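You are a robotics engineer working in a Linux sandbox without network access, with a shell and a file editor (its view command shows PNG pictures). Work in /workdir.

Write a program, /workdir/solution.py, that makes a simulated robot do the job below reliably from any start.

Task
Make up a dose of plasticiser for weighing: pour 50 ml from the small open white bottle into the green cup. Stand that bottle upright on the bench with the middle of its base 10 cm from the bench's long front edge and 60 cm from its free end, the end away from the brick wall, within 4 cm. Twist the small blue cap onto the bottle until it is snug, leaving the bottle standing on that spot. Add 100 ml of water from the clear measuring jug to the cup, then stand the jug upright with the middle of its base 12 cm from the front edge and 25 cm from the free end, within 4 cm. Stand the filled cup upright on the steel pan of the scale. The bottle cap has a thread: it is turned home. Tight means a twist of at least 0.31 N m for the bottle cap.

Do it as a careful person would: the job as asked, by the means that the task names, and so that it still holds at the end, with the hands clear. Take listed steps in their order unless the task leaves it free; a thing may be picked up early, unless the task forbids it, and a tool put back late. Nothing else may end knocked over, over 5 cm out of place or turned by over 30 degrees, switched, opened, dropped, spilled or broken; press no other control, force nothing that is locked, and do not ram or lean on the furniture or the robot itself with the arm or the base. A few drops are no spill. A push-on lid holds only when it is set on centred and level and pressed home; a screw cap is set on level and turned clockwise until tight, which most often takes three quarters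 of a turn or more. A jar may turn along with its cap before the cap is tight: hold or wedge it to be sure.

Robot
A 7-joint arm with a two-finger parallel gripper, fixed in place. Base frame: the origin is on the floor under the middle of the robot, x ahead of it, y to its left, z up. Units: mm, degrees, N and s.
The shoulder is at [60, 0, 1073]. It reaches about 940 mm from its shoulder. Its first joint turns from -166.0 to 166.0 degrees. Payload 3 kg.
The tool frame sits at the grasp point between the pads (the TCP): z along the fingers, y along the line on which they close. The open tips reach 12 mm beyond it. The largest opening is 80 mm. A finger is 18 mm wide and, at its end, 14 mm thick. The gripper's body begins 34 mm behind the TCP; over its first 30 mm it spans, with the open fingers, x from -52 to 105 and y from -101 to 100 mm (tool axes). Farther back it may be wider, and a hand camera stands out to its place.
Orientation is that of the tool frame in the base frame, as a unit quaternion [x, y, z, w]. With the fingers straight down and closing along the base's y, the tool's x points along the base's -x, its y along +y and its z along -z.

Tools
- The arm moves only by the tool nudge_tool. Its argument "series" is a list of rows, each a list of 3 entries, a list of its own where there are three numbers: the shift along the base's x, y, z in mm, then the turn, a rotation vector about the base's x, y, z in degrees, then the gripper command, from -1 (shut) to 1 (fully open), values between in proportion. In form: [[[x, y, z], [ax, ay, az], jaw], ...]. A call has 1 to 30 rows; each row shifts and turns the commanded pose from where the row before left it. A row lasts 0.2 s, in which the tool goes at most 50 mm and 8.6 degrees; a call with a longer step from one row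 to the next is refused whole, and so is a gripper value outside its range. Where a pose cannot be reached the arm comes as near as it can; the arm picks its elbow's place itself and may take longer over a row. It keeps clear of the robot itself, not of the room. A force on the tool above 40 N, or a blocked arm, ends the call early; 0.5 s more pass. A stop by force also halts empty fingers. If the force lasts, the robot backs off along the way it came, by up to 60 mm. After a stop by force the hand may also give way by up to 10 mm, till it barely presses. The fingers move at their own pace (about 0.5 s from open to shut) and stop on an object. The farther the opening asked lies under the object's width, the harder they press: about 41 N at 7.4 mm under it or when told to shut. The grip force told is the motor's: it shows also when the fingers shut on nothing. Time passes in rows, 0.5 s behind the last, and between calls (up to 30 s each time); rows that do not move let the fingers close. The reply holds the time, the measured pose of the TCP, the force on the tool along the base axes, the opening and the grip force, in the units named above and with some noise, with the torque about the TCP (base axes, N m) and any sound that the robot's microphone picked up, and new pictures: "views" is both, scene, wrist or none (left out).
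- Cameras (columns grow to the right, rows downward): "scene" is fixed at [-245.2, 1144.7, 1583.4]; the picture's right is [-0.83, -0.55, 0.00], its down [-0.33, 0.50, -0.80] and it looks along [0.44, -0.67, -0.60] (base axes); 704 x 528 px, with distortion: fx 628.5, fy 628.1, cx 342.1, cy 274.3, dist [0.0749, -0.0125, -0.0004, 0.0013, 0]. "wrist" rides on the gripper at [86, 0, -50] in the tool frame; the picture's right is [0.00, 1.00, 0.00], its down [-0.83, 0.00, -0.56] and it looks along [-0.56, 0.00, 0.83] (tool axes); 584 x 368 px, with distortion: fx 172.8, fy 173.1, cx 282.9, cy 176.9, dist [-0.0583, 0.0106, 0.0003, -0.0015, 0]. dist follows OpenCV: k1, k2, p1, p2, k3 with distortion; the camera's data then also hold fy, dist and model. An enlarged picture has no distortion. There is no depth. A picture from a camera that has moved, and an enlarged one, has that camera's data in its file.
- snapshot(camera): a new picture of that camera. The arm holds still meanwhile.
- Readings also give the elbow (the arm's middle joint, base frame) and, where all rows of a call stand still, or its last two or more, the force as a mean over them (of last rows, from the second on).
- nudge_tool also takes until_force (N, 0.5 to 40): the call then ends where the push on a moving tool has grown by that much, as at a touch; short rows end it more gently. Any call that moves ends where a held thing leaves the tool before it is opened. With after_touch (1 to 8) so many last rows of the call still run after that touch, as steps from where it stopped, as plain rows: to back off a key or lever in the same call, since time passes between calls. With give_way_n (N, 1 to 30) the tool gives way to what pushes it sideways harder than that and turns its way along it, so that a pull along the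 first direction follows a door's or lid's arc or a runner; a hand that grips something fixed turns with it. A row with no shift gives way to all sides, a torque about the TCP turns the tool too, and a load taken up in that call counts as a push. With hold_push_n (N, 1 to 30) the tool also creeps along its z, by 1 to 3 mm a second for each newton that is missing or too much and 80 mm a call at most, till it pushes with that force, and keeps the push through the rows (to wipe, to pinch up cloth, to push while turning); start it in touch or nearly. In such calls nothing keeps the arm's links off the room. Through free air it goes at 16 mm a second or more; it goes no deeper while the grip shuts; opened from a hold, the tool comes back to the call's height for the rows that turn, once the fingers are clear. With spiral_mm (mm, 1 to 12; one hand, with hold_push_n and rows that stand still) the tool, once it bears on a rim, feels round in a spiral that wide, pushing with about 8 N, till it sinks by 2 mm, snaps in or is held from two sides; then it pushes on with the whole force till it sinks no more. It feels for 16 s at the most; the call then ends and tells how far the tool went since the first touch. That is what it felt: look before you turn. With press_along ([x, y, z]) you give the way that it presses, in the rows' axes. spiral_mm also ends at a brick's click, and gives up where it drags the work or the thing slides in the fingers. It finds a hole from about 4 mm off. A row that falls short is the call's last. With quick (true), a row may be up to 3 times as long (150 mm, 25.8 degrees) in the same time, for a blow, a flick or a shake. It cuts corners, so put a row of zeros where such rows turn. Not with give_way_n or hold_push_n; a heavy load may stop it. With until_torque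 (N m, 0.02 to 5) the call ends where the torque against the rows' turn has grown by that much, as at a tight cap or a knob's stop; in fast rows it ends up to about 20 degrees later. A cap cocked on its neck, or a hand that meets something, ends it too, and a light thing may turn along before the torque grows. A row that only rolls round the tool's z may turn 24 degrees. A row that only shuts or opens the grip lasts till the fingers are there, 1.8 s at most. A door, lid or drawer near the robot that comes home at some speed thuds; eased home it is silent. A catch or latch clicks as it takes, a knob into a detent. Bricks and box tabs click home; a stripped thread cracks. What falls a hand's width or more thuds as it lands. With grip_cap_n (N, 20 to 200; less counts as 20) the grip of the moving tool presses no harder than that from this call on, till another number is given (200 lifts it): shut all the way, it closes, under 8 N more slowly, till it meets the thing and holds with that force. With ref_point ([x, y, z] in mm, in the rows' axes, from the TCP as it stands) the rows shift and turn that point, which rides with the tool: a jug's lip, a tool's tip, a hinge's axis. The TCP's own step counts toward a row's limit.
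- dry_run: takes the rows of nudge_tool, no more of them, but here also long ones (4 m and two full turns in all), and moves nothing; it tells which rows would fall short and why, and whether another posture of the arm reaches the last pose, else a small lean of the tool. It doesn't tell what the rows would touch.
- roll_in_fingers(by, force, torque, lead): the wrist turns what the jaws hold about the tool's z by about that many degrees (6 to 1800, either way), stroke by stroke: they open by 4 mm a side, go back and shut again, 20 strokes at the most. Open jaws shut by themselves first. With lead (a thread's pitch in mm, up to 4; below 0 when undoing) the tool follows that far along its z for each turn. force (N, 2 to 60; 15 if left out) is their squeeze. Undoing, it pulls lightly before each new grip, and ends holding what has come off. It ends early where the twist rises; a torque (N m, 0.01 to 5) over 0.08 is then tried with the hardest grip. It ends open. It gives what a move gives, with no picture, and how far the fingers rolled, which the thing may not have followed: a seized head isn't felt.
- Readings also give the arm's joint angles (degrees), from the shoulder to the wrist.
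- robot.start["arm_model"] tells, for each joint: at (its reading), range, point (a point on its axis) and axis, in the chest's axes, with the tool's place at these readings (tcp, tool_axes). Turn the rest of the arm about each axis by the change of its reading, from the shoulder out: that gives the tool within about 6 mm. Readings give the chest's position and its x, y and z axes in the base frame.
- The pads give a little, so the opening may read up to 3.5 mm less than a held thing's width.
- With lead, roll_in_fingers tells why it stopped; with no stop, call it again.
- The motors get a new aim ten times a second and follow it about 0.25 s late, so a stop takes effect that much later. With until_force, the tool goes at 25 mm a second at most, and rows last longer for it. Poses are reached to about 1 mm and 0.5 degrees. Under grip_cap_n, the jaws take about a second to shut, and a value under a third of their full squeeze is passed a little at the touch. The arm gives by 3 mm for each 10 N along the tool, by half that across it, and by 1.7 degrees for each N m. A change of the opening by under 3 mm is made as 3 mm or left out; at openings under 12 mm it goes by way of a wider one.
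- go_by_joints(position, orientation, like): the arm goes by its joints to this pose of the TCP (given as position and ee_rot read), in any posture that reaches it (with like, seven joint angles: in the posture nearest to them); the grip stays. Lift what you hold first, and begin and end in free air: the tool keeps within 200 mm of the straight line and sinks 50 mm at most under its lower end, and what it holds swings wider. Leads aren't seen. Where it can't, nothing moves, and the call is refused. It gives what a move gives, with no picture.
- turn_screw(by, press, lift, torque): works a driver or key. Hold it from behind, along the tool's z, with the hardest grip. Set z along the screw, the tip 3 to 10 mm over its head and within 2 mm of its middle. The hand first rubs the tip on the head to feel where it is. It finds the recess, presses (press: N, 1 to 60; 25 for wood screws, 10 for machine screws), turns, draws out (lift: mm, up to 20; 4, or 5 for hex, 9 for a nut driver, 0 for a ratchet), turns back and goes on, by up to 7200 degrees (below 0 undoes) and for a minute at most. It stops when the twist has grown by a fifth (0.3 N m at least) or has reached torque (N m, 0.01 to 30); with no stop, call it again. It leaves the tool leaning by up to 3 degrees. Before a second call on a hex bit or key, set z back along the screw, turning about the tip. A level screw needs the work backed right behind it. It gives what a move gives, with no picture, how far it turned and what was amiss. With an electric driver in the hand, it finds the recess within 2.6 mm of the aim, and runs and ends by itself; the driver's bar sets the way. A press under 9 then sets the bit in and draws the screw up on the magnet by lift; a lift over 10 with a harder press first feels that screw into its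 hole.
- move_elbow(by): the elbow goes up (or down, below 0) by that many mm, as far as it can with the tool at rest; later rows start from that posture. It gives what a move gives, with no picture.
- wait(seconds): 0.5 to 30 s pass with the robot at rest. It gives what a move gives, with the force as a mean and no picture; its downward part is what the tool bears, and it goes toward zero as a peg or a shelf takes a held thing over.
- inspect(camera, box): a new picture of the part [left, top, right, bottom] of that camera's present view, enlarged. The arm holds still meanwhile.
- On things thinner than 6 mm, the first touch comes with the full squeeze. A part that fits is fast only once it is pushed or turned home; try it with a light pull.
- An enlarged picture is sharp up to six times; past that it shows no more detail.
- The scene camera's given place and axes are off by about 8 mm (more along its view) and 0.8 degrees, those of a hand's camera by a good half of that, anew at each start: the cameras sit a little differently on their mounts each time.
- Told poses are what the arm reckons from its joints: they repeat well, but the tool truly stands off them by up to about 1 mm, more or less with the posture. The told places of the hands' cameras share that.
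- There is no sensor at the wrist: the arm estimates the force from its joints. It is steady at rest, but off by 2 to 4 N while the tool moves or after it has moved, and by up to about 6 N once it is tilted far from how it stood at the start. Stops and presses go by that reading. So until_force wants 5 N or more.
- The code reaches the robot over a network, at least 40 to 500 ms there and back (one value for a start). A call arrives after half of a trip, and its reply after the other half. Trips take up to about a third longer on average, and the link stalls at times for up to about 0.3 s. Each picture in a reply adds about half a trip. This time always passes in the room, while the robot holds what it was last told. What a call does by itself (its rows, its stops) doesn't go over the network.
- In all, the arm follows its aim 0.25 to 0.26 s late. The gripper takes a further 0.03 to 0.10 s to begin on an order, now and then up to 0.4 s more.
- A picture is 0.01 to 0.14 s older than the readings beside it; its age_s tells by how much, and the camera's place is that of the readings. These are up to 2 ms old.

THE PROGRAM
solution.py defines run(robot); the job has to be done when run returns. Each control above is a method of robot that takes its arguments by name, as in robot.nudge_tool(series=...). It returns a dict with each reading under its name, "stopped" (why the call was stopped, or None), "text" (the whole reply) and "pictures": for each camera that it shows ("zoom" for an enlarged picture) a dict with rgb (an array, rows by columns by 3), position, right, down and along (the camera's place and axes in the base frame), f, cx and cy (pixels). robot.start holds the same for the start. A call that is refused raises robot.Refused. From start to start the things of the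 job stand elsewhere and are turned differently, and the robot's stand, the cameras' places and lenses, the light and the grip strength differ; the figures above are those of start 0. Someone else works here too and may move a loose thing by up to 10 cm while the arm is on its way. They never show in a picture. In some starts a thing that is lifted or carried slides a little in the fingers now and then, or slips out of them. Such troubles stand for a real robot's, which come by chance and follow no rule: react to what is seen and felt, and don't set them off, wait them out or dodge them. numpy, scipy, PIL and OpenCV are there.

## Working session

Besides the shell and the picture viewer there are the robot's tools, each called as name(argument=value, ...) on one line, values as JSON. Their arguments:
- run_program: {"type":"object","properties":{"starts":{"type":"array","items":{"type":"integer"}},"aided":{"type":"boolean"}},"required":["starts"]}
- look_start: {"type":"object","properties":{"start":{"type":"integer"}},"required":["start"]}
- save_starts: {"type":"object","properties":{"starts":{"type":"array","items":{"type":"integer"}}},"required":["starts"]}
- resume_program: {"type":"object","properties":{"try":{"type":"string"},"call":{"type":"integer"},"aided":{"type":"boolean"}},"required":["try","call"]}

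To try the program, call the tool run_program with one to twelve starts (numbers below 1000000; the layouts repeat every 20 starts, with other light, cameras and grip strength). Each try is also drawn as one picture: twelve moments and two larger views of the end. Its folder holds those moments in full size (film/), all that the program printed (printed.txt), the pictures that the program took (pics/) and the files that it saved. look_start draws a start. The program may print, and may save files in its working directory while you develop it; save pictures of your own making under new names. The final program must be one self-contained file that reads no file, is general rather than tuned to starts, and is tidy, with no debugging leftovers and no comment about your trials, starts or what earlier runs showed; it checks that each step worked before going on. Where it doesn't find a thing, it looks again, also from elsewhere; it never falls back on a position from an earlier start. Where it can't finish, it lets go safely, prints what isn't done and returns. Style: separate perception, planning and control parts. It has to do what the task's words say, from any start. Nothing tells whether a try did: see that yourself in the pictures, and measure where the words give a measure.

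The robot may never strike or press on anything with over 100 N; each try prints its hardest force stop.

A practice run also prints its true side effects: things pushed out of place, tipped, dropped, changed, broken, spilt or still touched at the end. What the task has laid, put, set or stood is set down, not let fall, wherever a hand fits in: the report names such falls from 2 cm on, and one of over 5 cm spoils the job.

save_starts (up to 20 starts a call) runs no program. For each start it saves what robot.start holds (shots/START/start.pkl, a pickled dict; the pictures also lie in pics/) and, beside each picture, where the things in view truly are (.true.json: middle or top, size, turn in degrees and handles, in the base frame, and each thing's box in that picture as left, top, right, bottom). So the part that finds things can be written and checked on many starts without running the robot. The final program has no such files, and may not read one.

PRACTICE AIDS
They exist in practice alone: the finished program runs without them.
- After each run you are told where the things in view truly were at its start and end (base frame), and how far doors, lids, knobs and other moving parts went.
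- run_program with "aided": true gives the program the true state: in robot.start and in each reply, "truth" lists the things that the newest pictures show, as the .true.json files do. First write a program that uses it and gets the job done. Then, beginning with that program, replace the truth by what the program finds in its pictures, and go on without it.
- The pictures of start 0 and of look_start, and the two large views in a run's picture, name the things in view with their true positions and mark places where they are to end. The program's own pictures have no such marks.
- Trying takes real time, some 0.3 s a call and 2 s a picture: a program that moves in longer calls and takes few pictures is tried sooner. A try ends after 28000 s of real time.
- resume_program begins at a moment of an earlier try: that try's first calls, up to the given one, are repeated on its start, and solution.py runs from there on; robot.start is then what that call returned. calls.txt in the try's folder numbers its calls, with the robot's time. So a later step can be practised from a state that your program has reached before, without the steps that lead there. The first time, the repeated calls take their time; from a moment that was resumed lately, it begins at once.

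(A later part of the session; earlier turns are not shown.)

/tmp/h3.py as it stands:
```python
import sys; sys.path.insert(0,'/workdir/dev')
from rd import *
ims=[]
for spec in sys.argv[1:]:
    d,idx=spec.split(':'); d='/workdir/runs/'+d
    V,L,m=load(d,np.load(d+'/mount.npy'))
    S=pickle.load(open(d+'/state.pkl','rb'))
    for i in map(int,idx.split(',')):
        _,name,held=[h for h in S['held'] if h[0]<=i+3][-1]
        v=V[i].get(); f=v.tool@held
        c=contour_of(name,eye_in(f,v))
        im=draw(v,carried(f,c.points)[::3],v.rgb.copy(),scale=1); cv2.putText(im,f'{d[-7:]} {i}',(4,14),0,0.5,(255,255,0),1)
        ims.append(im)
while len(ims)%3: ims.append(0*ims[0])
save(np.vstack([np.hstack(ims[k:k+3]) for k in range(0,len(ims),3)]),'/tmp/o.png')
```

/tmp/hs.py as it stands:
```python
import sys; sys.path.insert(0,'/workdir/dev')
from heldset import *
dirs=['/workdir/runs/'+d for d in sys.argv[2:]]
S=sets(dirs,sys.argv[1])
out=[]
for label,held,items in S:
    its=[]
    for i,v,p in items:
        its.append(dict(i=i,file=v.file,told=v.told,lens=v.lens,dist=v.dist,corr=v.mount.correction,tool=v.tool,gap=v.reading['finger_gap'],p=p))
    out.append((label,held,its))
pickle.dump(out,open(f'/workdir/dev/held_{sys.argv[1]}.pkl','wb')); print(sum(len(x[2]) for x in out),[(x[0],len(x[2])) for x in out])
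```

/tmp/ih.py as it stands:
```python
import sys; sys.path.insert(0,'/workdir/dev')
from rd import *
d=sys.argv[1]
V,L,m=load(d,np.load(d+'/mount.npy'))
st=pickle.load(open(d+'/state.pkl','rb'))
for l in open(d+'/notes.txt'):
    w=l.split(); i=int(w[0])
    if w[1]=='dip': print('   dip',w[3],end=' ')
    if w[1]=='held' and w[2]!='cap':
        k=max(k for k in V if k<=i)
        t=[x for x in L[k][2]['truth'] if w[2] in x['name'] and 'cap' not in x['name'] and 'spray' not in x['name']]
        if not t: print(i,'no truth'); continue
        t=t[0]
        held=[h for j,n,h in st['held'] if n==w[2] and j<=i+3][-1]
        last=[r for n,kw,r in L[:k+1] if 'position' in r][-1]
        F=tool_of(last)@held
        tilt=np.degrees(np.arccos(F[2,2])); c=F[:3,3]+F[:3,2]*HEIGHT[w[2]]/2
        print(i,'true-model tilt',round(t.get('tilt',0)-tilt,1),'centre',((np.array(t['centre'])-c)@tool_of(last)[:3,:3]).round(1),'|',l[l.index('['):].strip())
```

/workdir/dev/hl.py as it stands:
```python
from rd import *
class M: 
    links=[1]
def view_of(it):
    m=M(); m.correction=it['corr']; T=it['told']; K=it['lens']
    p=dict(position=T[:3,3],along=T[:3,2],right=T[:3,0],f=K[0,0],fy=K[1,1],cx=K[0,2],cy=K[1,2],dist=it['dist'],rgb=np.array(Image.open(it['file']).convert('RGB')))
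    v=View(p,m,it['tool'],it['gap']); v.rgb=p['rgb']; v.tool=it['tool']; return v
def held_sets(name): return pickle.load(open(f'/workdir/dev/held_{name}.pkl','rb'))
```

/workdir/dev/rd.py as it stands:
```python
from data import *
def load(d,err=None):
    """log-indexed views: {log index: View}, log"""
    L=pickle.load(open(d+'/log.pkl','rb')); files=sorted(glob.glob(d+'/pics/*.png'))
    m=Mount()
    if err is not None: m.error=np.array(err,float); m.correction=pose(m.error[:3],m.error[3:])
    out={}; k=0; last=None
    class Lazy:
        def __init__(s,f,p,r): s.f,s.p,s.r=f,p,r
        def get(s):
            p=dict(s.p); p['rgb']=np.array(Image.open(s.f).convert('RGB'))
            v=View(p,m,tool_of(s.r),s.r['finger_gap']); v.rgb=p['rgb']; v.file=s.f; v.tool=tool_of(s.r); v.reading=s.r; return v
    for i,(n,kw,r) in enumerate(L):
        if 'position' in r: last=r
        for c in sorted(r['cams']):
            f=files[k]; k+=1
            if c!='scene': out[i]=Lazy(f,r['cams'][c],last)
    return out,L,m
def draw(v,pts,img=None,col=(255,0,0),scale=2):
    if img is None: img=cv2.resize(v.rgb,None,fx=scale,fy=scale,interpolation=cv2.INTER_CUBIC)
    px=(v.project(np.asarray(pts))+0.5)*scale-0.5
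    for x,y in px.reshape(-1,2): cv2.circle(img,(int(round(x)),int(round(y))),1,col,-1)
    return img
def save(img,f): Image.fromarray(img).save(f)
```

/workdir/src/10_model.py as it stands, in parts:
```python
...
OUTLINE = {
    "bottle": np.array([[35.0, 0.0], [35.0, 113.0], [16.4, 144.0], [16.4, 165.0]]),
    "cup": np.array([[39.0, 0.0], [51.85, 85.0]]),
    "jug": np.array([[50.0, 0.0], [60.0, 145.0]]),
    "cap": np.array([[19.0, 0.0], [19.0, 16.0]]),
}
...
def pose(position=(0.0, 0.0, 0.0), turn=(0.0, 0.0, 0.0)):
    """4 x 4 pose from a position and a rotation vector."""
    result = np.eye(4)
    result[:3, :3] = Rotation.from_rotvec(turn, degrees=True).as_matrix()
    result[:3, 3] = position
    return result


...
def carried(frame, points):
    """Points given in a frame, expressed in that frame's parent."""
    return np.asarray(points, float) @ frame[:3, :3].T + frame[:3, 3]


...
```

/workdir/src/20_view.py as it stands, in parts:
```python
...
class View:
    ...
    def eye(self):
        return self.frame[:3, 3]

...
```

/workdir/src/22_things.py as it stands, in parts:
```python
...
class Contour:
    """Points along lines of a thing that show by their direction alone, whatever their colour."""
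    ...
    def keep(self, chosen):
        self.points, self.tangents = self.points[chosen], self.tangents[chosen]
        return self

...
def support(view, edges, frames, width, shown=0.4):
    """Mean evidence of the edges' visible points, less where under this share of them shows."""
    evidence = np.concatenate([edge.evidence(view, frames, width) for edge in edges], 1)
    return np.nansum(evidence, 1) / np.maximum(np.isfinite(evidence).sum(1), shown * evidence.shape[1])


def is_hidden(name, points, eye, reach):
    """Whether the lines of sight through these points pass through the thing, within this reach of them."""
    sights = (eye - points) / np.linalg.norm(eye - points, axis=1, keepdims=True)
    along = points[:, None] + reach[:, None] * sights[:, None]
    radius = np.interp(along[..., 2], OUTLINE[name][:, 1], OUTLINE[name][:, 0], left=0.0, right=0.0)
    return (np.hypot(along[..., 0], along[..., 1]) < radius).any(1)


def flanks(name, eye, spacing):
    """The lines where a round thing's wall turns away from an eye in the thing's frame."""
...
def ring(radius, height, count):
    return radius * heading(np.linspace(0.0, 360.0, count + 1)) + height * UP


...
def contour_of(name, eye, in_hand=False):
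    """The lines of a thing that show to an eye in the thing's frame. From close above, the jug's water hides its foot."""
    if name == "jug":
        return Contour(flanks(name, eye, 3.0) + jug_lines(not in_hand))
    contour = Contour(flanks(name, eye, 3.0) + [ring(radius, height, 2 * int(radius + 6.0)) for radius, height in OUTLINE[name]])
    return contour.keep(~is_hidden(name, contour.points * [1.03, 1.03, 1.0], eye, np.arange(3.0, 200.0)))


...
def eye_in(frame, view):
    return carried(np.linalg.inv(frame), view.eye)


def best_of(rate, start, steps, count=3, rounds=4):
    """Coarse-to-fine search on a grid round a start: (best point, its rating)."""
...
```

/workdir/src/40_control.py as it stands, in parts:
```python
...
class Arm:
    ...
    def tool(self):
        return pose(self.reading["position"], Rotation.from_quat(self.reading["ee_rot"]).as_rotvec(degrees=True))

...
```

```bash
cd /workdir; cat dev/data.py | head -30; python3 - <<'E'
import sys; sys.path.insert(0,'/workdir/dev')
from hl import *
S=held_sets('bottle')
for l,h,it in S:
    print(l,len(it),' '.join('(%.0f %.0f %.0f)'%tuple(x['p']) for x in it))
E
python3 /tmp/ih.py runs/030_start48 | head -80
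```

```text
import sys,glob,pickle,json; sys.path.insert(0,'/workdir/dev')
from world import *
from PIL import Image
def pic(f):
    d=json.load(open(f.replace('.png','.json'))); d['rgb']=np.array(Image.open(f).convert('RGB')); return d
def run_data(d):
    L=pickle.load(open(d+'/log.pkl','rb'))
    files=sorted(glob.glob(d+'/pics/*.png'))
    out=[]; last=None; k=0
    order=[f for f in files]
    for n,kw,r in L:
        if 'position' in r: last=r
        for c in sorted(r['cams']):
            f=order[k]; k+=1
            assert f.endswith(c+'.png'),(f,c)
            p=dict(r['cams'][c]); p['rgb']=np.array(Image.open(f).convert('RGB')); out.append((c,f,p,last,r.get('truth')))
    return out
def tool_of(r): return pose(r['position'],Rotation.from_quat(r['ee_rot']).as_rotvec(degrees=True))
def all_truth(D):
    t={}
    for x in D[::-1]:
        for y in x[4] or []: t[y['name']]=y
    return t
SURVEYS=sorted(glob.glob('/workdir/runs/01[34]_*'))
def views_of(d,mount=None):
    D=run_data(d); out=[]
    for c,f,p,r,t in D:
        v=View(p) if c=='scene' else View(p,mount,tool_of(r),r['finger_gap'])
        v.kind=c; v.file=f; v.rgb=p['rgb']; out.append(v)
    return out,scene_from(all_truth(D))
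027_start21/0 29 (-0 0 0) (-1 0 0) (-0 -1 1) (-1 0 0) (-1 -1 1) (-1 0 1) (-1 -1 1) (-0 -1 1) (-1 0 2) (-1 -0 2) (-1 -0 2) (-1 -0 2) (-1 -0 2) (-1 -0 2) (-2 0 2) (-1 -1 3) (-1 1 3) (-1 1 3) (-1 -0 3) (-1 0 3) (-1 0 3) (-1 -0 3) (-1 0 3) (-2 -0 3) (-2 1 3) (-2 -0 3) (-1 -1 3) (-1 0 1) (-1 -0 -5)
/029_start2/0 9 (0 -0 -0) (-0 0 0) (-1 0 -1) (-1 0 -0) (-1 1 0) (-1 1 -0) (-1 0 0) (-0 -0 0) (-0 1 -1)
/029_start2/1 17 (0 -0 -0) (0 0 0) (-0 1 0) (-0 1 0) (-1 1 0) (-1 1 0) (-0 1 -0) (-1 0 1) (-0 1 -0) (-1 0 1) (-1 1 0) (-1 0 1) (-1 0 1) (-1 1 1) (-1 1 1) (-0 0 -1) (-1 0 -1)
/029_start2/2 20 (0 -0 -0) (0 0 -0) (0 0 -0) (1 0 -0) (1 1 -0) (0 0 -0) (0 1 1) (0 0 1) (0 1 1) (-0 0 1) (0 1 1) (0 1 1) (0 1 1) (0 1 1) (-0 -0 1) (-0 1 1) (-0 0 1) (-0 1 1) (-0 0 -2) (0 0 2)
029_start30/0 38 (0 -0 -0) (1 -0 -0) (0 0 -0) (0 0 0) (0 -0 -0) (0 -1 -0) (-5 1 2) (-5 1 2) (-5 1 2) (-5 1 2) (-9 2 3) (-9 2 4) (-9 3 4) (-8 2 4) (-12 4 3) (-12 3 4) (-14 6 7) (-13 10 6) (-14 11 11) (-15 13 14) (-17 16 18) (-16 16 18) (-17 16 19) (-17 16 19) (-18 19 21) (-16 21 25) (-16 21 26) (-18 27 35) (-20 30 35) (-20 30 34) (-21 30 35) (-20 30 35) (-19 30 35) (-20 31 36) (-20 30 36) (-20 31 35) (-22 37 38) (-19 38 41)
030_start30/0 9 (0 -0 -0) (1 0 -0) (1 -0 -0) (1 -1 -0) (-3 1 2) (-6 1 1) (-11 2 1) (-11 3 -2) (-11 2 -2)
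030_start30/1 9 (0 -0 -0) (-4 3 -2) (-6 4 1) (-6 3 1) (-6 3 1) (-7 3 1) (-6 3 1) (-6 3 -1) (-6 3 -1)
030_start42/0 10 (-0 0 0) (-1 -0 0) (-1 -0 0) (-0 1 0) (-1 0 0) (-0 0 1) (-1 -0 0) (-0 1 1) (-0 -0 -1) (-1 -0 -1)
030_start43/0 9 (-0 0 0) (-0 0 0) (0 1 -0) (0 0 0) (-1 1 -0) (-0 0 -0) (-1 0 -0) (0 0 -0) (-0 -0 -0)
030_start44/0 7 (0 -0 -0) (1 1 -0) (1 1 -1) (0 -0 0) (1 0 -0) (0 0 -0) (1 0 -0)
030_start48/0 6 (0 -0 -0) (1 -0 -0) (0 -1 -0) (0 -0 -0) (1 0 0) (1 0 0)
030_start48/1 4 (0 -0 -0) (-1 -0 -0) (-0 0 -0) (-1 -0 -0)
030_start48/2 1 (0 -0 -0)
030_start48/3 6 (0 -0 -0) (0 -0 -0) (1 -1 -0) (1 0 -0) (-0 0 1) (-0 1 1)
030_start48/4 6 (0 -0 -0) (-0 -0 -0) (0 -1 -0) (1 -0 -0) (-4 2 1) (-10 3 1)
030_start48/5 9 (-0 0 0) (0 -1 -0) (1 -1 0) (0 -1 0) (0 -1 0) (-6 4 6) (-8 8 14) (-8 8 4) (-8 8 4)
030_start48/6 10 (-0 0 0) (-3 1 2) (-3 1 2) (-4 3 6) (-5 3 5) (-6 7 11) (-7 7 12) (-7 9 15) (-6 7 -5) (-15 10 -0)
030_start48/7 6 (0 -0 -0) (-5 1 0) (-6 1 3) (-8 4 9) (-7 5 2) (-7 5 2)
030_start48/8 18 (0 -0 -0) (-24 2 -0) (-23 6 7) (-24 7 9) (-23 8 13) (-21 13 20) (-21 15 23) (-20 15 24) (-20 16 26) (-19 16 26) (-20 16 26) (-19 17 29) (-19 18 29) (-20 17 29) (-18 18 30) (-18 18 30) (-14 15 -24) (-13 15 -25)
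030_start48/9 5 (0 -0 -0) (1 -0 -0) (0 -0 -0) (1 1 -0) (1 1 -0)
66 true-model tilt -0.2 centre [-0.4  1.2 -0.6] | [-2.   0.  -2.4 -0.6] 0.66 0.41
70 true-model tilt 0.3 centre [ 0.9  0.8 -0.9] | [ 1.4  0.   0.4 -0.8] 0.54 0.16
   dip 78.08 77 true-model tilt 0.3 centre [ 0.1  0.4 -1.3] | [ 0.4  0.   0.4 -0.8] 0.52 0.08
   dip 80.33 84 true-model tilt 0.3 centre [-0.3  0.3 -0.8] | [1.4 0.  4.  6.3] 0.55 0.14
89 true-model tilt -0.1 centre [ 0.3 -0.3 -0.4] | [1.  0.  3.4 6.6] 0.62 0.14
91 true-model tilt -0.2 centre [ 0.3  0.6 -0.6] | [0.7 0.  3.4 6.6] 0.43 -0.03
108 true-model tilt -0.5 centre [ 0.3  0.5 -0.8] | [-2.  -0.6 -2.7 -0.6] 0.66 0.42
112 true-model tilt 0.3 centre [-0.3  0.2 -1.1] | [0.7 0.  4.  6.1] 0.54 0.15
117 true-model tilt 0.1 centre [-0.2 -0.2 -0.8] | [1.4 0.  3.6 6.4] 0.59 0.03
119 true-model tilt 0.0 centre [-0.7  0.6 -1.1] | [0.7 0.  3.4 6.6] 0.45 -0.07
140 true-model tilt -0.4 centre [-0.7  0.4 -0.2] | [-2.   0.  -2.  -0.5] 0.65 0.39
163 true-model tilt -0.2 centre [-0.6  0.1 -0.3] | [-2.4 -0.3 -2.  -0.5] 0.67 0.44
167 true-model tilt 0.3 centre [-0.3  0.7 -0.5] | [ 0.7  0.   0.7 -1. ] 0.53 0.15
   dip 78.14 174 true-model tilt 0.2 centre [ 0.1  0.3 -0.9] | [ 0.7  0.   0.4 -1. ] 0.54 0.11
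   dip 80.64 181 true-model tilt 0.2 centre [-0.   0.5 -0.2] | [1.4 0.  4.  6.6] 0.55 0.17
186 true-model tilt -1.2 centre [-0.5  0.1  0.1] | [0.4 0.  3.  6.3] 0.65 0.32
188 true-model tilt -1.3 centre [-0.9  0.9  0.1] | [0.2 0.  3.  6.6] 0.46 0.11
205 true-model tilt -0.1 centre [-0.8  0.8  0.2] | [-2.4  0.  -1.4 -0.3] 0.67 0.36
209 true-model tilt 0.0 centre [-0.9  0.3  0.1] | [ 0.   0.   1.  -0.2] 0.53 0.12
   dip 77.51 216 true-model tilt 0.2 centre [-0.4  0.8 -0.8] | [-0.4  0.   1.  -0.3] 0.5 0.06
   dip 79.85 223 true-model tilt 0.2 centre [-0.1 -0.  -0.1] | [0.4 0.  3.4 6.4] 0.52 0.09
228 true-model tilt -1.1 centre [-4.8  0.4  2.2] | [-4.8  0.   4.4  6.1] 0.6 0.11
230 true-model tilt -1.1 centre [-10.4   0.8   3. ] | [-9.6  0.   7.   6.3] 0.56 0.06
249 true-model tilt -0.4 centre [-0.6  1.1 -0.8] | [-2.4 -0.6 -2.4  0.2] 0.64 0.47
253 true-model tilt 0.0 centre [-0.6  0.5 -1.6] | [ 0.   0.   0.4 -1.1] 0.56 0.11
   dip 77.76 260 true-model tilt -0.1 centre [-0.   0.5 -1.5] | [ 0.4  0.   0.4 -0.2] 0.53 0.05
   dip 80.33 267 true-model tilt -0.4 centre [-0.4  0.7 -1.6] | [ 0.4  0.   0.4 -0.8] 0.55 0.07
   dip 82.85 274 true-model tilt -0.1 centre [-0.5  0.1 -2.3] | [ 0.4  0.   0.4 -1. ] 0.55 0.09
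   dip 84.35 281 true-model tilt -6.2 centre [-6.3  0.   2.5] | [-6.6  0.   3.7  4. ] 0.53 0.31
   dip 80.92 289 true-model tilt -13.6 centre [-7.9  0.8  6.4] | [-12.8   0.    7.    8.7] 0.57 0.29
294 true-model tilt -4.2 centre [-8.   0.3  6.6] | [-12.5   0.    6.6   9.7] 0.67 0.18
296 true-model tilt -4.2 centre [-7.9  0.8  6.8] | [-11.5   0.    7.   10.3] 0.63 0.17
317 true-model tilt -0.1 centre [ 0.8  0.1 -1. ] | [-1.6 -0.6 -2.4 -0.3] 0.67 0.42
321 true-model tilt -1.9 centre [-2.1  0.1 -0.6] | [-2.5  0.   1.7  1.2] 0.55 0.2
   dip 76.8 329 true-model tilt -2.4 centre [-2.4  0.1 -0.2] | [-2.5  0.   1.7  1.8] 0.56 -0.0
   dip 78.4 336 true-model tilt -5.6 centre [-2.7  0.3  1.4] | [-3.6  0.   4.   5.1] 0.61 0.25
   dip 76.71 344 true-model tilt -5.4 centre [-3.3 -0.1  1.5] | [-3.6  0.   4.   5.1] 0.61 0.0
   dip 78.22 351 true-model tilt -11.5 centre [-4.9  1.3  5.4] | [-2.3  0.   3.   4.8] 0.42 0.03
   dip 79.44 358 true-model tilt -11.6 centre [-5.6  1.1  5.2] | [-2.3  0.   3.   5.1] 0.4 -0.02
   dip 80.96 365 true-model tilt -14.6 centre [-4.9  0.2  6.3] | [-12.5   0.    4.    4.5] 0.39 0.15
370 true-model tilt 5.1 centre [-5.1 -0.2  6.8] | [-12.2   0.    4.    5.9] 0.5 0.07
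372 true-model tilt 0.1 centre [-14.1   0.9   9.1] | [-19.8   0.   10.4   7. ] 0.52 0.32
393 true-model tilt -0.1 centre [-0.   0.4 -0.2] | [-1.6 -0.6 -1.6 -0.2] 0.66 0.4
397 true-model tilt -0.1 centre [-5.2  0.4  0.7] | [-2.7  0.   1.7  0.5] 0.51 0.25
   dip 78.54 405 true-model tilt -3.5 centre [-5.5  0.5  0.6] | [-6.4  0.   2.7  3. ] 0.56 0.31
   dip 77.06 413 true-model tilt -9.1 centre [-7.   0.   3.6] | [-9.   0.   4.7  5.2] 0.54 0.17
418 true-model tilt -2.4 centre [-7.1 -0.1  4.5] | [-9.9  0.   6.   7.1] 0.55 0.16
420 true-model tilt -2.4 centre [-7.2  1.1  4.7] | [-10.    0.    4.    6.3] 0.58 0.19
437 true-model tilt -0.4 centre [-0.5  0.1  0.2] | [-1.6 -0.9 -1.6 -1. ] 0.62 0.36
441 true-model tilt 0.1 centre [-24.4   0.1   2.3] | [-3.3  0.   0.4  0.3] 0.45 0.14
   dip 76.64 449 true-model tilt -7.1 centre [-22.7   0.7   5.7] | [-2.6  0.  -0.3  2.5] 0.31 0.07
   dip 76.45 457 true-model tilt -8.6 centre [-23.7   0.1   6.8] | [-3.6  0.   0.4  3.9] 0.28 0.01
   dip 78.04 464 true-model tilt -12.6 centre [-22.    0.6   7.7] | [-2.2  0.   0.4  3.6] 0.27 0.02
   dip 79.65 471 true-model tilt -20.4 centre [-20.    0.6  11.6] | [ 0.8  0.  11.4 10.5] 0.3 0.13
   dip 81.3 478 true-model tilt -23.4 centre [-19.7  -0.2  13.4] | [-0.6  0.   1.   2.2] 0.3 0.17
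   dip 82.55 485 true-model tilt -23.7 centre [-18.5   0.3  13.9] | [0.1 0.  1.4 3.3] 0.29 0.2
   dip 83.94 492 true-model tilt -25.6 centre [-18.5   0.1  14.4] | [-0.6  0.   1.4  4.4] 0.29 0.17
   dip 85.68 499 true-model tilt -25.5 centre [-17.3   0.5  14.1] | [-0.2  0.   1.4  4.7] 0.27 0.14
   dip 87.04 506 true-model tilt -25.5 centre [-18.8   0.3  14.6] | [-0.9  0.   1.4  4.7] 0.28 0.15
   dip 88.22 513 true-model tilt -28.6 centre [-16.8   0.8  15.5] | [-0.1  0.   1.7  2.8] 0.27 0.18
   dip 89.71 520 true-model tilt -28.6 centre [-17.1   0.3  15.8] | [-0.6  0.   1.7  2.8] 0.28 0.2
   dip 91.35 527 true-model tilt -28.6 centre [-17.8   0.4  15.1] | [-0.6  0.   1.4  3. ] 0.3 0.18
   dip 93.14 534 true-model tilt -29.6 centre [-16.4   1.2  15.6] | [0.3 0.  2.  2.8] 0.26 0.18
   dip 95.21 541 true-model tilt -29.5 centre [-16.6   0.1  16.2] | [-0.4  0.   1.4  2.3] 0.26 0.16
545 true-model tilt 24.4 centre [-17.2   0.4  16.5] | [-2.3  0.   1.   2.7] 0.25 0.09
547 true-model tilt 24.7 centre [-16.5   0.8  15.6] | [-0.6  0.   0.4  2.7] 0.25 0.1
568 true-model tilt -0.2 centre [-0.6  0.7 -0.4] | [-2.4 -0.6 -1.3 -0.5] 0.64 0.34
572 true-model tilt 0.1 centre [ 0.2 -0.  -0.6] | [ 0.4  0.   0.4 -1. ] 0.57 0.09
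   dip 95.02 579 true-model tilt 0.1 centre [-0.2  0.7 -0.8] | [ 0.4  0.   0.  -1.1] 0.56 0.05
582 true-model tilt -0.2 centre [0.4 0.6 0.6] | [ 0.4  0.  -0.4 -1.1] 0.57 0.05
584 true-model tilt -0.2 centre [-0.1  1.1  0.1] | [ 0.   0.  -0.6 -0.2] 0.67 0.04
745 true-model tilt -0.3 centre [  5.  -13.8  -0.6] | [-0.3  0.6 -1.   0.3] 0.53 0.09
749 true-model tilt 0.9 centre [  7.5 -13.9   1.6] | [-0.5  0.   3.  -0.6] 0.48 0.21
   dip 57.52 756 true-model tilt 0.6 centre [  4.8 -13.7   2.2] | [-4.4  0.   5.  -3.3] 0.45 0.37
   dip 58.62 764 true-model tilt -1.4 centre [  4.8 -13.7   3. ] | [-4.   0.   6.4 -3.3] 0.49 0.05
   dip 62.45 771 true-model tilt -2.3 centre [  4.7 -12.8   3.7] | [-3.4  0.   5.7 -3.8] 0.47 0.04
   dip 65.4 778 true-model tilt -2.6 centre [  4.8 -12.9   3.3] | [-3.   0.   5.7 -3.9] 0.49 0.08
   dip 66.48 785 true-model tilt -2.5 centre [  4.1 -12.6   3.9] | [-3.7  0.   6.  -4.1] 0.47 0.04
   dip 66.61 792 true-model tilt -2.5 centre [  4.  -13.    3.8] | [-4.   0.   6.4 -3.5] 0.47 0.04
   dip 66.9 799 true-model tilt -2.4 centre [  4.5 -13.    3.3] | [-3.   0.   5.7 -4.1] 0.47 0.08
```

```bash
cd /workdir; python3 /tmp/h3.py 030_start48:437,441,449,478,70,84,351,365,372
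```

```text
(no output)
```

View /tmp/o.png

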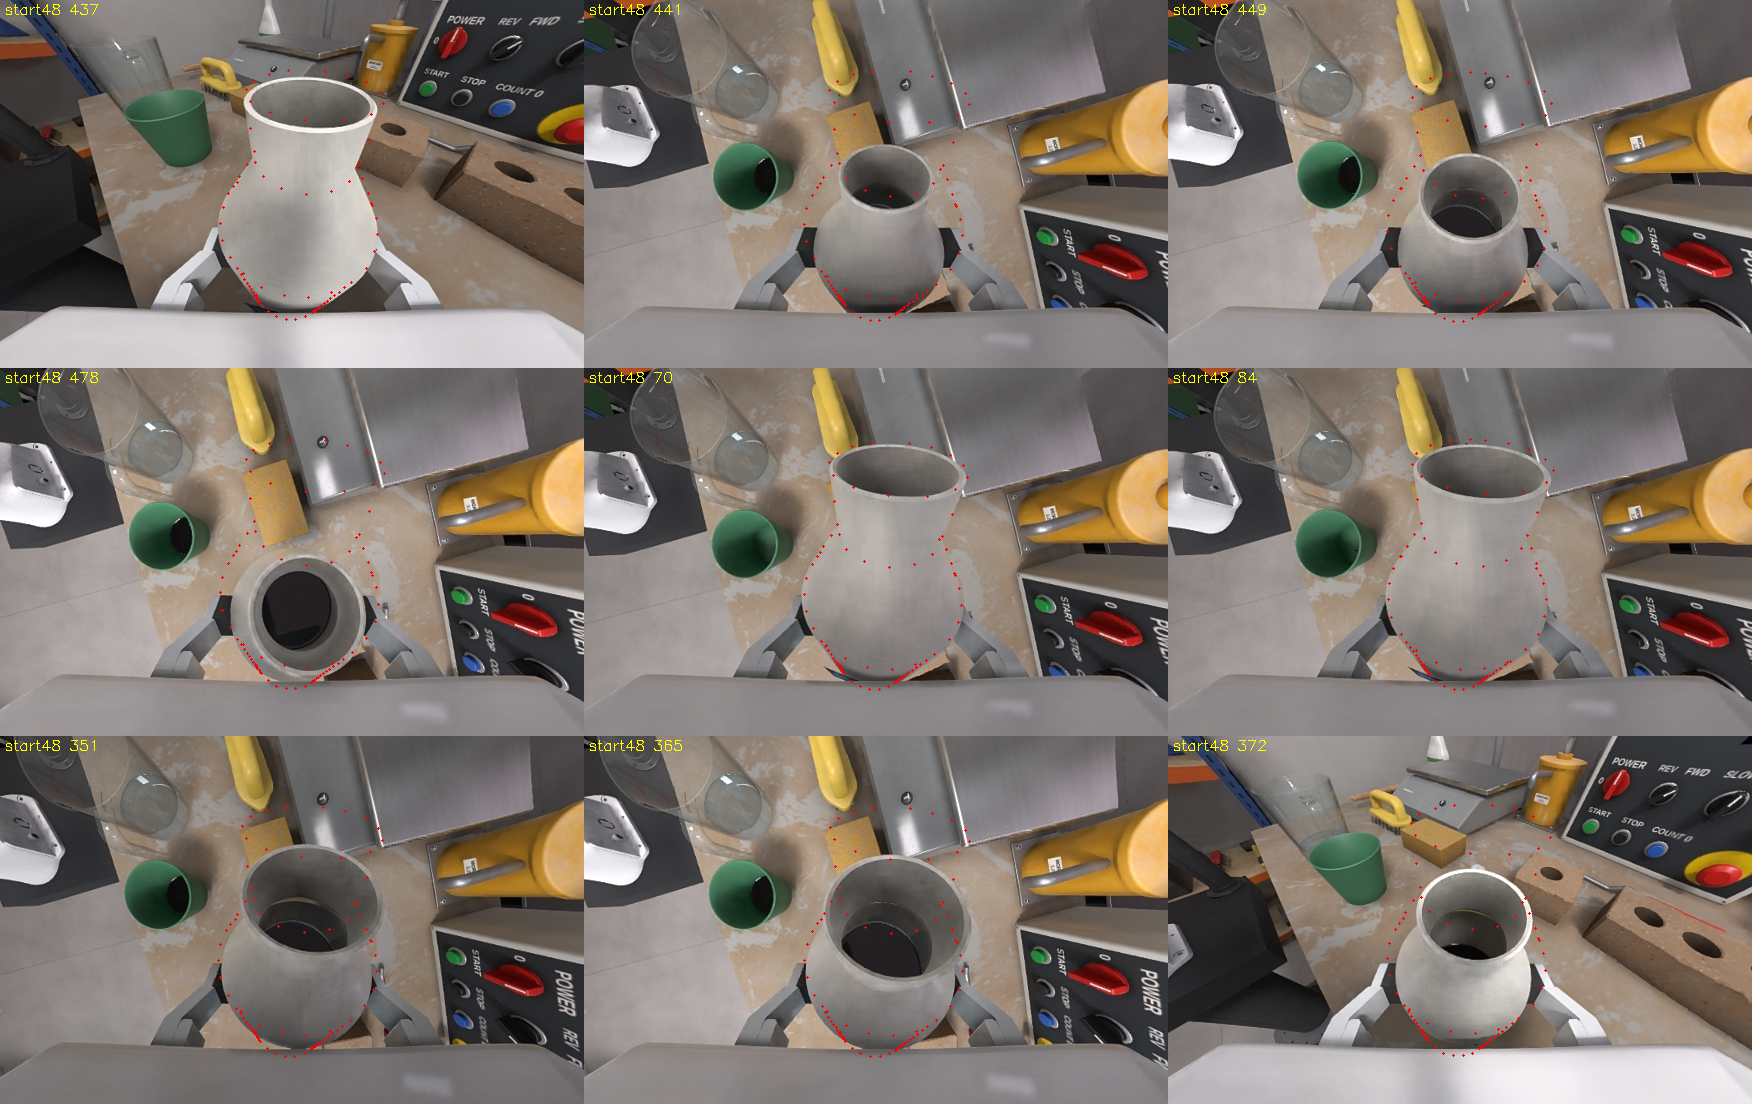

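```bash
cd /workdir; cat dev/world.py | head -20; cat dev/lib.py | head; cat dev/base.py | head -20; ls runs/*/state.pkl; time python3 /tmp/hs.py jug 027_start21 028_start2 028_start9 029_start2 029_start30 030_start30 030_start42 030_start43 030_start44 030_start48 2>&1 | tail -3; python3 - <<'E'
import sys; sys.path.insert(0,'/workdir/dev')
from hl import *
S=held_sets('jug')
for l,h,it in S:
    print(l,len(it),' '.join('(%.0f %.0f %.0f)'%tuple(x['p']) for x in it))
E
```

```text
import sys; sys.path.insert(0,'/workdir/dev')
from lib import *
import json
def true_things(s):
    seen={}
    for c in ('scene','wrist'):
        for t in json.load(open(f'/workdir/shots/{s%20}/pics/000_{c}.true.json'))['things']: seen[t['name']]=t
    return seen
def scene_from(t,scene=None):
    scene=scene or Scene()
    if 'front of the bench' in t and scene.bench is None:
        f=t['front of the bench']; yaw=f['yaw']
        top=np.array(f['top'],float)
        for y in (yaw,yaw+180):
            b=Bench(top-900*heading(y)-130*heading(y+90),y)
            if b.local([0,0,0])[1]<0: scene.bench=b
    if 'bench scale pan' in t: scene.pan=np.array(t['bench scale pan']['top'],float)
    for n,k in (('plasticiser bottle','bottle'),('mixing cup','cup'),('measuring jug','jug'),('bottle cap','cap')):
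        if n in t:
            p=np.array(t[n]['centre'],float); p[2]=t[n]['foot_top_z'][0]
import glob
for _f in sorted(glob.glob('/workdir/src/*.py')): exec(compile(open(_f).read(),_f,'exec'))
import numpy as np, pickle
from scipy.spatial.transform import Rotation as Rot
def pose(r): return np.array(r['position'],float), Rot.from_quat(r['ee_rot']).as_matrix()
def frame(z,x):
    z=np.array(z,float); z/=np.linalg.norm(z); x=np.array(x,float); x=x-z*(x@z); x/=np.linalg.norm(x)
    return np.column_stack([x,np.cross(z,x),z])
def rv(v): return Rot.from_rotvec(np.radians(v)).as_matrix()
class Arm:
    def __init__(s,robot):
        s.r=robot; s.last=robot.start; s.jaw=1.0 if robot.start['finger_gap']>78 else -1.0
    @property
    def p(s): return pose(s.last)[0]
    @property
    def R(s): return pose(s.last)[1]
    def rows(s,rows,**k):
        s.last=s.r.nudge_tool(series=rows,**k)
        if s.last['stopped']: print('STOPPED',s.last['stopped'])
        if 'out of reach' in s.last['text']: print('SHORT',[l for l in s.last['text'].split('\n') if 'out of reach' in l])
        return s.last
    def move(s,p=None,R=None,step=40,astep=7,**k):
runs/017_start26/state.pkl
runs/017_start5/state.pkl
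runs/019_start21/state.pkl
runs/019_start26/state.pkl
runs/023_start6/state.pkl
runs/024_start6/state.pkl
runs/025_start7/state.pkl
runs/026_start10/state.pkl
runs/026_start4/state.pkl
runs/027_start21/state.pkl
runs/028_start2/state.pkl
runs/028_start9/state.pkl
runs/029_start2/state.pkl
runs/029_start30/state.pkl
runs/030_start30/state.pkl
runs/030_start42/state.pkl
runs/030_start43/state.pkl
runs/030_start44/state.pkl
runs/030_start48/state.pkl
57 [('030_start30/0', 10), ('030_start42/0', 11), ('030_start43/0', 11), ('030_start44/0', 13), ('030_start48/0', 12)]
030_start30/0 10 (-0 -0 -0) (1 -0 -0) (1 -1 -0) (-0 -0 0) (0 1 -0) (0 -0 -0) (-0 0 -0) (0 0 -0) (1 1 -0) (0 1 -0)
030_start42/0 11 (0 -0 -0) (0 -0 1) (-0 -1 1) (-1 0 1) (1 0 -1) (0 -1 -1) (1 0 -1) (1 -0 -1) (1 -1 -2) (0 0 -1) (1 0 -2)
030_start43/0 11 (0 0 -0) (1 1 0) (-1 0 1) (0 0 1) (1 2 -1) (1 1 -1) (-0 1 1) (-1 1 1) (1 1 -1) (-0 1 -0) (1 1 -1)
030_start44/0 13 (-0 0 -0) (0 -1 0) (-0 -0 1) (-1 -1 1) (0 -1 1) (1 -1 1) (-0 -1 1) (0 -1 1) (0 -1 0) (0 -0 1) (1 -1 1) (0 -1 1) (0 -1 1)
030_start48/0 12 (-0 -0 0) (2 2 1) (1 3 -1) (1 3 -2) (2 4 -3) (3 4 -3) (2 4 -3) (2 4 -3) (2 4 -3) (2 4 -3) (2 3 -2) (2 3 -3)
real	0m4.808s
user	0m3.433s
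sys	0m0.517s
```

```bash
cd /workdir; for d in 017_start26 017_start5 019_start21 019_start26 023_start6 024_start6 025_start7 026_start10 026_start4 027_start21 028_start2 028_start9; do echo $d $(grep -c "held jug" runs/$d/notes.txt) $(grep -c "held bottle" runs/$d/notes.txt) $(grep -c "held cap" runs/$d/notes.txt); done; python3 /tmp/hs.py jug 019_start21 019_start26 017_start26 017_start5 030_start30 030_start42 030_start43 030_start44 030_start48 2>&1 | tail -3;  python3 - <<'E'
import sys; sys.path.insert(0,'/workdir/dev')
from hl import *
S=held_sets('jug')
for l,h,it in S:
    print(l,len(it),' '.join('(%.0f %.0f %.0f)'%tuple(x['p']) for x in it))
E
python3 /tmp/h3.py 030_start48:745,749,756,771,799,792
```

```text
017_start26 0 3 2
017_start5 0 3 2
019_start21 12 12 2
019_start26 13 20 2
023_start6 0 0 0
024_start6 1 0 0
025_start7 0 0 0
026_start10 29 0 0
026_start4 51 0 0
027_start21 0 29 2
028_start2 0 0 0
028_start9 0 0 0
82 [('019_start21/0', 12), ('019_start26/0', 13), ('030_start30/0', 10), ('030_start42/0', 11), ('030_start43/0', 11), ('030_start44/0', 13), ('030_start48/0', 12)]
019_start21/0 12 (-0 -0 -0) (0 -0 -1) (0 1 0) (-0 0 -0) (0 0 -0) (1 -1 -1) (0 0 -1) (1 0 -1) (-0 -1 -1) (1 0 -1) (-1 1 1) (0 0 -1)
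019_start26/0 13 (-0 -0 -0) (1 -0 0) (0 1 -2) (0 2 -2) (0 2 -2) (1 3 -4) (1 2 -5) (1 2 -5) (2 4 -6) (1 3 -6) (2 3 -6) (0 4 -5) (1 4 -5)
030_start30/0 10 (-0 -0 -0) (1 -0 -0) (1 -1 -0) (-0 -0 0) (0 1 -0) (0 -0 -0) (-0 0 -0) (0 0 -0) (1 1 -0) (0 1 -0)
030_start42/0 11 (0 -0 -0) (0 -0 1) (-0 -1 1) (-1 0 1) (1 0 -1) (0 -1 -1) (1 0 -1) (1 -0 -1) (1 -1 -2) (0 0 -1) (1 0 -2)
030_start43/0 11 (0 0 -0) (1 1 0) (-1 0 1) (0 0 1) (1 2 -1) (1 1 -1) (-0 1 1) (-1 1 1) (1 1 -1) (-0 1 -0) (1 1 -1)
030_start44/0 13 (-0 0 -0) (0 -1 0) (-0 -0 1) (-1 -1 1) (0 -1 1) (1 -1 1) (-0 -1 1) (0 -1 1) (0 -1 0) (0 -0 1) (1 -1 1) (0 -1 1) (0 -1 1)
030_start48/0 12 (-0 -0 0) (2 2 1) (1 3 -1) (1 3 -2) (2 4 -3) (3 4 -3) (2 4 -3) (2 4 -3) (2 4 -3) (2 4 -3) (2 3 -2) (2 3 -3)
```

View /tmp/o.png

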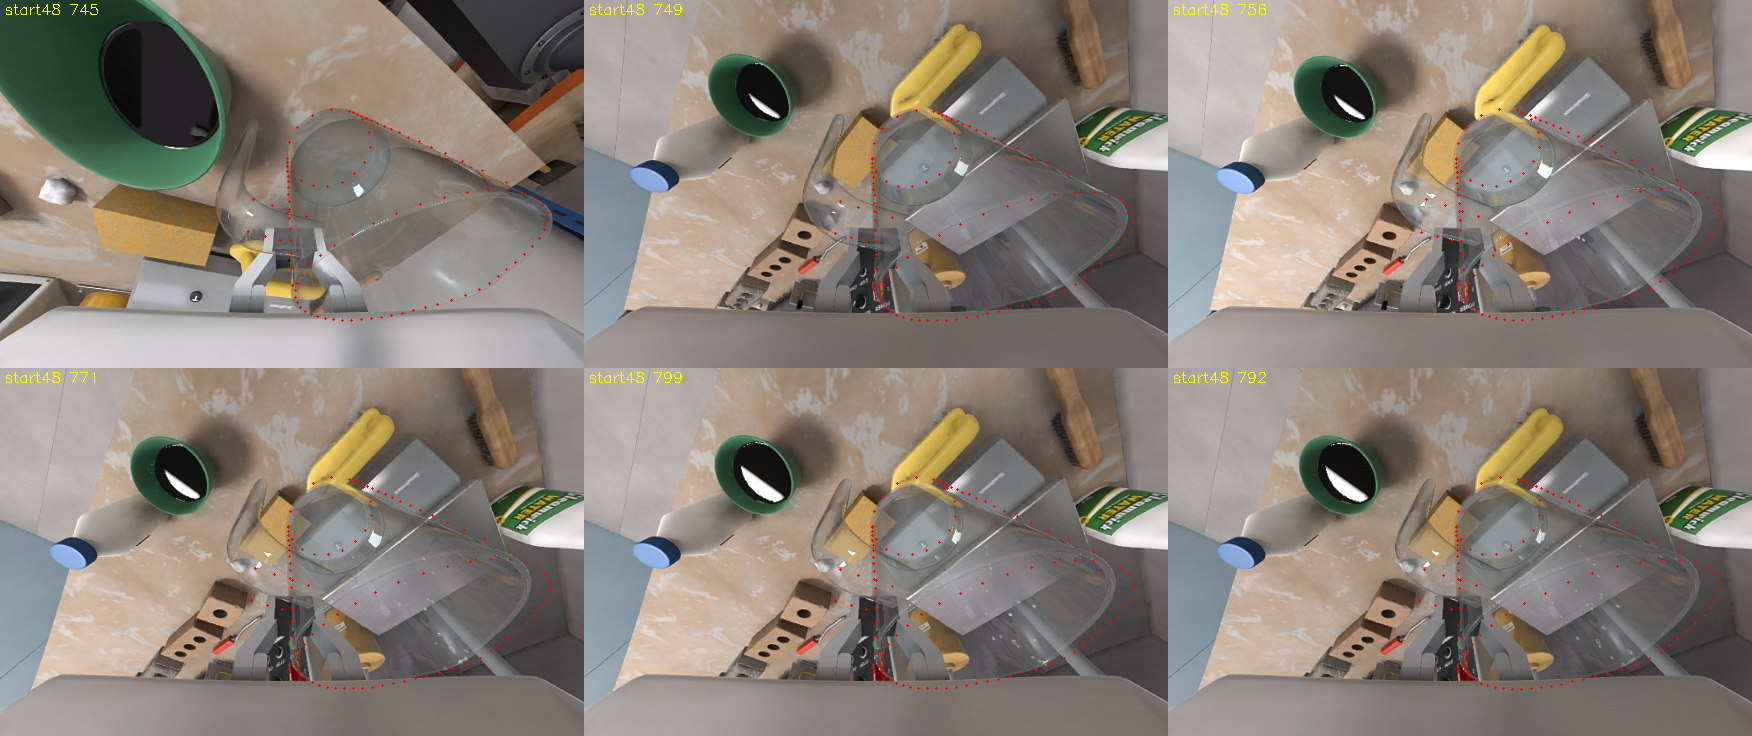

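```bash
cd /workdir; cp -r src src_bak4; python3 /tmp/hs.py jug 019_start21 019_start26 026_start10 026_start4 030_start30 030_start42 030_start43 030_start44 030_start48 2>&1 | tail -3; python3 /tmp/hs.py bottle 019_start21 019_start26 027_start21 029_start2 029_start30 030_start30 030_start42 030_start43 030_start44 030_start48 2>&1 | tail -3
python3 - <<'E'
import re
p='/workdir/src/10_model.py'; s=open(p).read()
s=s.replace('[[35.0, 0.0], [35.0, 113.0], [16.4, 144.0], [16.4, 165.0]]','[[35.0, 0.0], [35.0, 115.0], [16.0, 145.0], [16.0, 165.0]]')
open(p,'w').write(s)
E
cat > /tmp/tr.py <<'E'
import sys,time; sys.path.insert(0,'/workdir/dev')
from hl import *
import lib
name=sys.argv[1]
exec(open('/tmp/tr_new.py').read(),globals())
MID={'jug':np.array([-16.0,0,72.5]),'bottle':np.array([0,0,82.5])}
allerr=[]
for label,held,items in held_sets(name):
    if len(sys.argv)>2 and not any(a in label for a in sys.argv[2:]): continue
    looks=None; last=None; row=[]
    for it in items:
        v=view_of(it); t0=time.time()
        if looks is None:
            s,r,g=fit_held(v,name,v.tool,held); looks=slid(s,held)[0]; last=np.zeros(4); row.append('first[%.1f %.1f %.1f %.1f]%.2f'%(*s,r)); continue
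        s,r,g=fit_held(v,name,v.tool,looks,last)
        f=slid(s,held)[0]; p=it['p']; ft=pose([p[0],0,p[1]],[0,p[2],0])@held
        up=abs((v.tool@held)[2,2])>0.98
        dc=np.linalg.norm(carried(f,MID[name])-carried(ft,MID[name])); da=(s[3]-p[2]) if not up else abs(s[3])-abs(p[2])
        bad=dc>3 or abs(da)>(2 if not up else 6)
        allerr.append((dc,da,r,up))
        if bad or '-v' in sys.argv: row.append('%s%d[%.0f %.0f %.0f|%.0f %.0f %.0f]%.2f/%.2f'%('*' if bad else '',it['i'],s[0],s[2],s[3],*p,r,g))
        if g>0.06: last=s
    print(label,' '.join(row),'%.2fs'%(time.time()-t0))
E=np.array(allerr); t=E[E[:,3]==0]
print(len(E),'centre',np.percentile(E[:,0],[50,90,100]).round(1),'tilted angle',np.percentile(t[:,1],[0,10,50,90,100]).round(1),'rating',np.percentile(E[:,2],[0,5,50]).round(2))
E
cat > /tmp/tr_new.py <<'E'
def slid(slides, held):
    slides = np.atleast_2d(slides)
    frames = np.tile(np.eye(4), (len(slides), 1, 1))
    frames[:, :3, :3] = Rotation.from_rotvec(slides[:, 3:] * [0.0, 1.0, 0.0], degrees=True).as_matrix()
    frames[:, :3, 3] = (frames[:, :3, :3] @ slides[:, :3, None])[..., 0]
    return frames @ held

def contour_in_hand(name, eye):
    if name != 'bottle':
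        return contour_of(name, eye, True)
    outline = OUTLINE[name]
    outer = Contour(flanks(name, eye, 3.0) + [ring(*outline[1], 80)])
    outer.keep(~is_hidden(name, outer.points * [1.03, 1.03, 1.0], eye, np.arange(3.0, 120.0, 2.0)))
    mouth = Contour([ring(r, 165.0, 44) for r in (16.0, 14.2)])
    outer.points = np.vstack([outer.points, mouth.points]); outer.tangents = np.vstack([outer.tangents, mouth.tangents])
    return outer

SINKS = {"bottle": (0.0, 10.0, 20.0, 30.0), "jug": (0.0, 10.0, 20.0), "cap": (0.0, 8.0)}
def fit_held(view, name, tool, held, last=None):
    fresh = last is None
    last = np.zeros(4) if fresh else last
    down = np.r_[-held[:3, 2] * [1.0, 0.0, 1.0], 0.0]; down /= np.linalg.norm(down)
    aside = np.array([down[2], 0.0, -down[0], 0.0])
    def rater(near, scale):
        contour = contour_in_hand(name, eye_in(tool @ slid(near, held)[0], view))
        return lambda tried: (support(view, [contour], tool @ slid(tried, held), scale, 0.3)
                              - 0.002 * np.linalg.norm((tried - last) * [1.0, 2.0, 1.0, 0.6], axis=1)
                              - 0.02 * np.maximum(np.abs(tried @ aside) - 4.0, 0.0)
                              - 0.05 * np.maximum(-tried @ down - (3.0 if fresh else 1.0), 0.0))
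    found = [last]
    if not fresh:
        seeds = [sink * down + [0, 0, 0, turn] for sink in SINKS[name] for turn in np.arange(-12.0, 40.0, 12.0)]
        rough = sorted((best_of(rater(seed, 6.0), seed, [2.0, 0.0, 2.0, 2.0], 3, 1) for seed in seeds), key=lambda each: -each[1])
        found += [each[0] for each in rough[:3]]
    for scale, steps in ((2.5, [1.0, 0.6 * fresh, 1.0, 0.8]), (1.2, [0.35, 0.3 * fresh, 0.35, 0.3])):
        found = [best_of(rater(each, scale), each, steps, 2, 1)[0] for each in found]
    ratings = [float(rater(each, 1.2)(each[None])[0]) for each in found + [last]]
    best = int(np.argmax(ratings[:-1]))
    return found[best], ratings[best], ratings[best] - ratings[-1]
E
time python3 /tmp/tr.py bottle
```

```text
162 [('019_start21/0', 12), ('019_start26/0', 13), ('026_start10/0', 29), ('/026_start4/0', 51), ('030_start30/0', 10), ('030_start42/0', 11), ('030_start43/0', 11), ('030_start44/0', 13), ('030_start48/0', 12)]
260 [('019_start21/0', 12), ('019_start26/0', 13), ('019_start26/1', 7), ('027_start21/0', 29), ('/029_start2/0', 9), ('/029_start2/1', 17), ('/029_start2/2', 20), ('029_start30/0', 38), ('030_start30/0', 9), ('030_start30/1', 9), ('030_start42/0', 10), ('030_start43/0', 9), ('030_start44/0', 7), ('030_start48/0', 6), ('030_start48/1', 4), ('030_start48/2', 1), ('030_start48/3', 6), ('030_start48/4', 6), ('030_start48/5', 9), ('030_start48/6', 10), ('030_start48/7', 6), ('030_start48/8', 18), ('030_start48/9', 5)]
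019_start21/0 first[0.3 0.9 -2.4 -1.4]0.81 0.68s
019_start26/0 first[-0.7 1.8 -1.0 -0.2]0.86 *53[-35 5 13|-9 8 18]0.62/0.52 *61[-32 11 28|-10 10 26]0.53/0.14 *69[-32 11 28|-9 9 26]0.57/0.00 *76[-32 11 28|-10 9 27]0.53/0.01 *83[-32 11 28|-10 10 27]0.59/0.01 *91[-32 10 28|-10 10 27]0.55/0.05 *98[-36 10 32|-10 12 31]0.42/0.23 *106[-35 11 31|-10 12 31]0.38/0.01 *121[-15 5 30|-5 9 -18]0.69/0.28 *123[-14 6 30|-4 9 -23]0.70/0.03 0.73s
019_start26/1 first[-1.0 1.8 -2.7 0.2]0.80 0.64s
027_start21/0 first[-0.3 1.2 -2.0 -0.8]0.81 *88[0 -1 -1|-1 -1 1]0.70/0.01 *102[0 -1 -1|-1 -1 1]0.69/0.00 *116[0 -1 -1|-1 0 2]0.67/0.10 *123[0 -1 -1|-1 -0 2]0.66/0.05 *130[0 -1 -1|-1 -0 2]0.66/0.01 *137[0 -2 -1|-1 -0 2]0.65/0.05 *151[0 -1 -1|-1 -0 2]0.62/0.06 *158[0 -1 -1|-2 0 2]0.64/0.12 *165[-0 -2 -1|-1 -1 3]0.61/0.02 *172[0 -1 -1|-1 1 3]0.63/0.00 *179[-0 -1 -1|-1 1 3]0.64/0.05 *186[0 -2 -1|-1 -0 3]0.62/0.10 *193[-0 -1 -1|-1 0 3]0.62/0.22 *200[0 -2 -1|-1 0 3]0.63/0.10 *207[0 -2 -2|-1 -0 3]0.59/0.07 *214[0 -2 -1|-1 0 3]0.63/0.07 *221[-0 -1 -1|-2 -0 3]0.60/0.15 *228[-0 -1 -1|-2 1 3]0.61/0.00 *236[-0 -2 -1|-2 -0 3]0.58/0.08 *243[-0 -2 -2|-1 -1 3]0.58/-0.01 0.70s
/029_start2/0 first[-0.3 -0.6 -2.0 0.2]0.85 0.61s
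/029_start2/1 first[-0.3 -0.3 -1.4 -0.3]0.86 0.64s
/029_start2/2 first[0.3 0.0 -1.0 -0.2]0.85 0.49s
029_start30/0 first[-1.0 -0.3 -1.6 0.0]0.79 *249[-21 8 16|-17 16 19]0.78/0.02 *263[-23 8 18|-18 19 21]0.78/0.48 *270[-25 4 18|-16 21 25]0.73/0.58 *277[-24 4 18|-16 21 26]0.73/0.08 *347[-38 11 33|-22 37 38]0.50/0.19 *354[-37 12 42|-19 38 41]0.42/0.23 0.63s
030_start30/0 first[-1.6 -0.3 -2.0 0.3]0.78 0.64s
030_start30/1 first[-2.0 0.6 -2.0 0.5]0.78 0.71s
030_start42/0 first[-0.7 0.6 -2.4 0.0]0.84 0.75s
030_start43/0 first[0.0 0.9 -1.6 0.3]0.86 0.75s
030_start44/0 first[-1.0 0.0 -1.4 0.2]0.83 0.76s
030_start48/0 first[-2.0 -0.3 -2.4 0.0]0.83 0.86s
030_start48/1 first[-2.0 -0.6 -2.4 0.0]0.84 0.80s
030_start48/2 first[-2.0 0.0 -2.0 0.0]0.81 0.24s
030_start48/3 first[-2.4 -0.6 -2.0 -0.3]0.84 0.81s
030_start48/4 first[-2.4 0.0 -1.0 0.2]0.83 0.81s
030_start48/5 first[-2.4 -0.9 -2.7 0.5]0.85 *294[-9 6 13|-8 8 4]0.79/0.14 *296[-9 6 13|-8 8 4]0.75/0.00 0.71s
030_start48/6 first[-1.6 -0.6 -2.4 0.0]0.85 *370[-8 6 15|-6 7 -5]0.77/0.12 *372[-17 8 11|-15 10 -0]0.73/0.68 0.68s
030_start48/7 first[-1.6 -0.6 -2.0 0.0]0.83 *413[-9 5 7|-8 4 9]0.62/0.35 *418[-9 4 9|-7 5 2]0.77/0.29 *420[-9 4 8|-7 5 2]0.66/-0.01 0.49s
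030_start48/8 first[-2.0 -0.9 -1.4 0.0]0.81 0.73s
030_start48/9 first[-2.0 -0.6 -1.4 0.2]0.83 0.70s
237 centre [ 1.   2.1 24.9] tilted angle [-8.2 -2.8 -0.2  0.7  2.2] rating [0.38 0.54 0.66]
real	2m55.565s
user	2m48.124s
sys	0m0.994s
```

```bash
cd /workdir; cat > /tmp/tv.py <<'E'
import sys,time; sys.path.insert(0,'/workdir/dev')
from hl import *
exec(open('/tmp/tr_new.py').read(),globals())
name=sys.argv[1]; ims=[]
for spec in sys.argv[2:]:
    lab,idx=spec.split(':'); idx=list(map(int,idx.split(',')))
    for label,held,items in held_sets(name):
        if lab not in label: continue
        v=view_of(items[0]); looks=slid(fit_held(v,name,v.tool,held)[0],held)[0]
        for it in items:
            if it['i'] not in idx: continue
            v=view_of(it); s,r,g=fit_held(v,name,v.tool,looks,np.zeros(4))
            f=v.tool@slid(s,looks)[0]; p=it['p']; ft=v.tool@pose([p[0],0,p[1]],[0,p[2],0])@looks
            im=v.rgb.copy()
            draw(v,carried(f,contour_in_hand(name,eye_in(f,v)).points)[::2],im,scale=1)
            draw(v,carried(ft,contour_in_hand(name,eye_in(ft,v)).points)[::2],im,col=(0,0,255),scale=1)
            cv2.putText(im,f'{label} {it["i"]} {s.round(0)} {r:.2f}',(4,14),0,0.5,(255,255,0),1); ims.append(im)
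while len(ims)%3: ims.append(0*ims[0])
save(np.vstack([np.hstack(ims[k:k+3]) for k in range(0,len(ims),3)]),'/tmp/o.png')
E
python3 /tmp/tv.py bottle 019_start26/0:53,69 027_start21/0:88,243 029_start30/0:270,347
```

```text
(no output)
```

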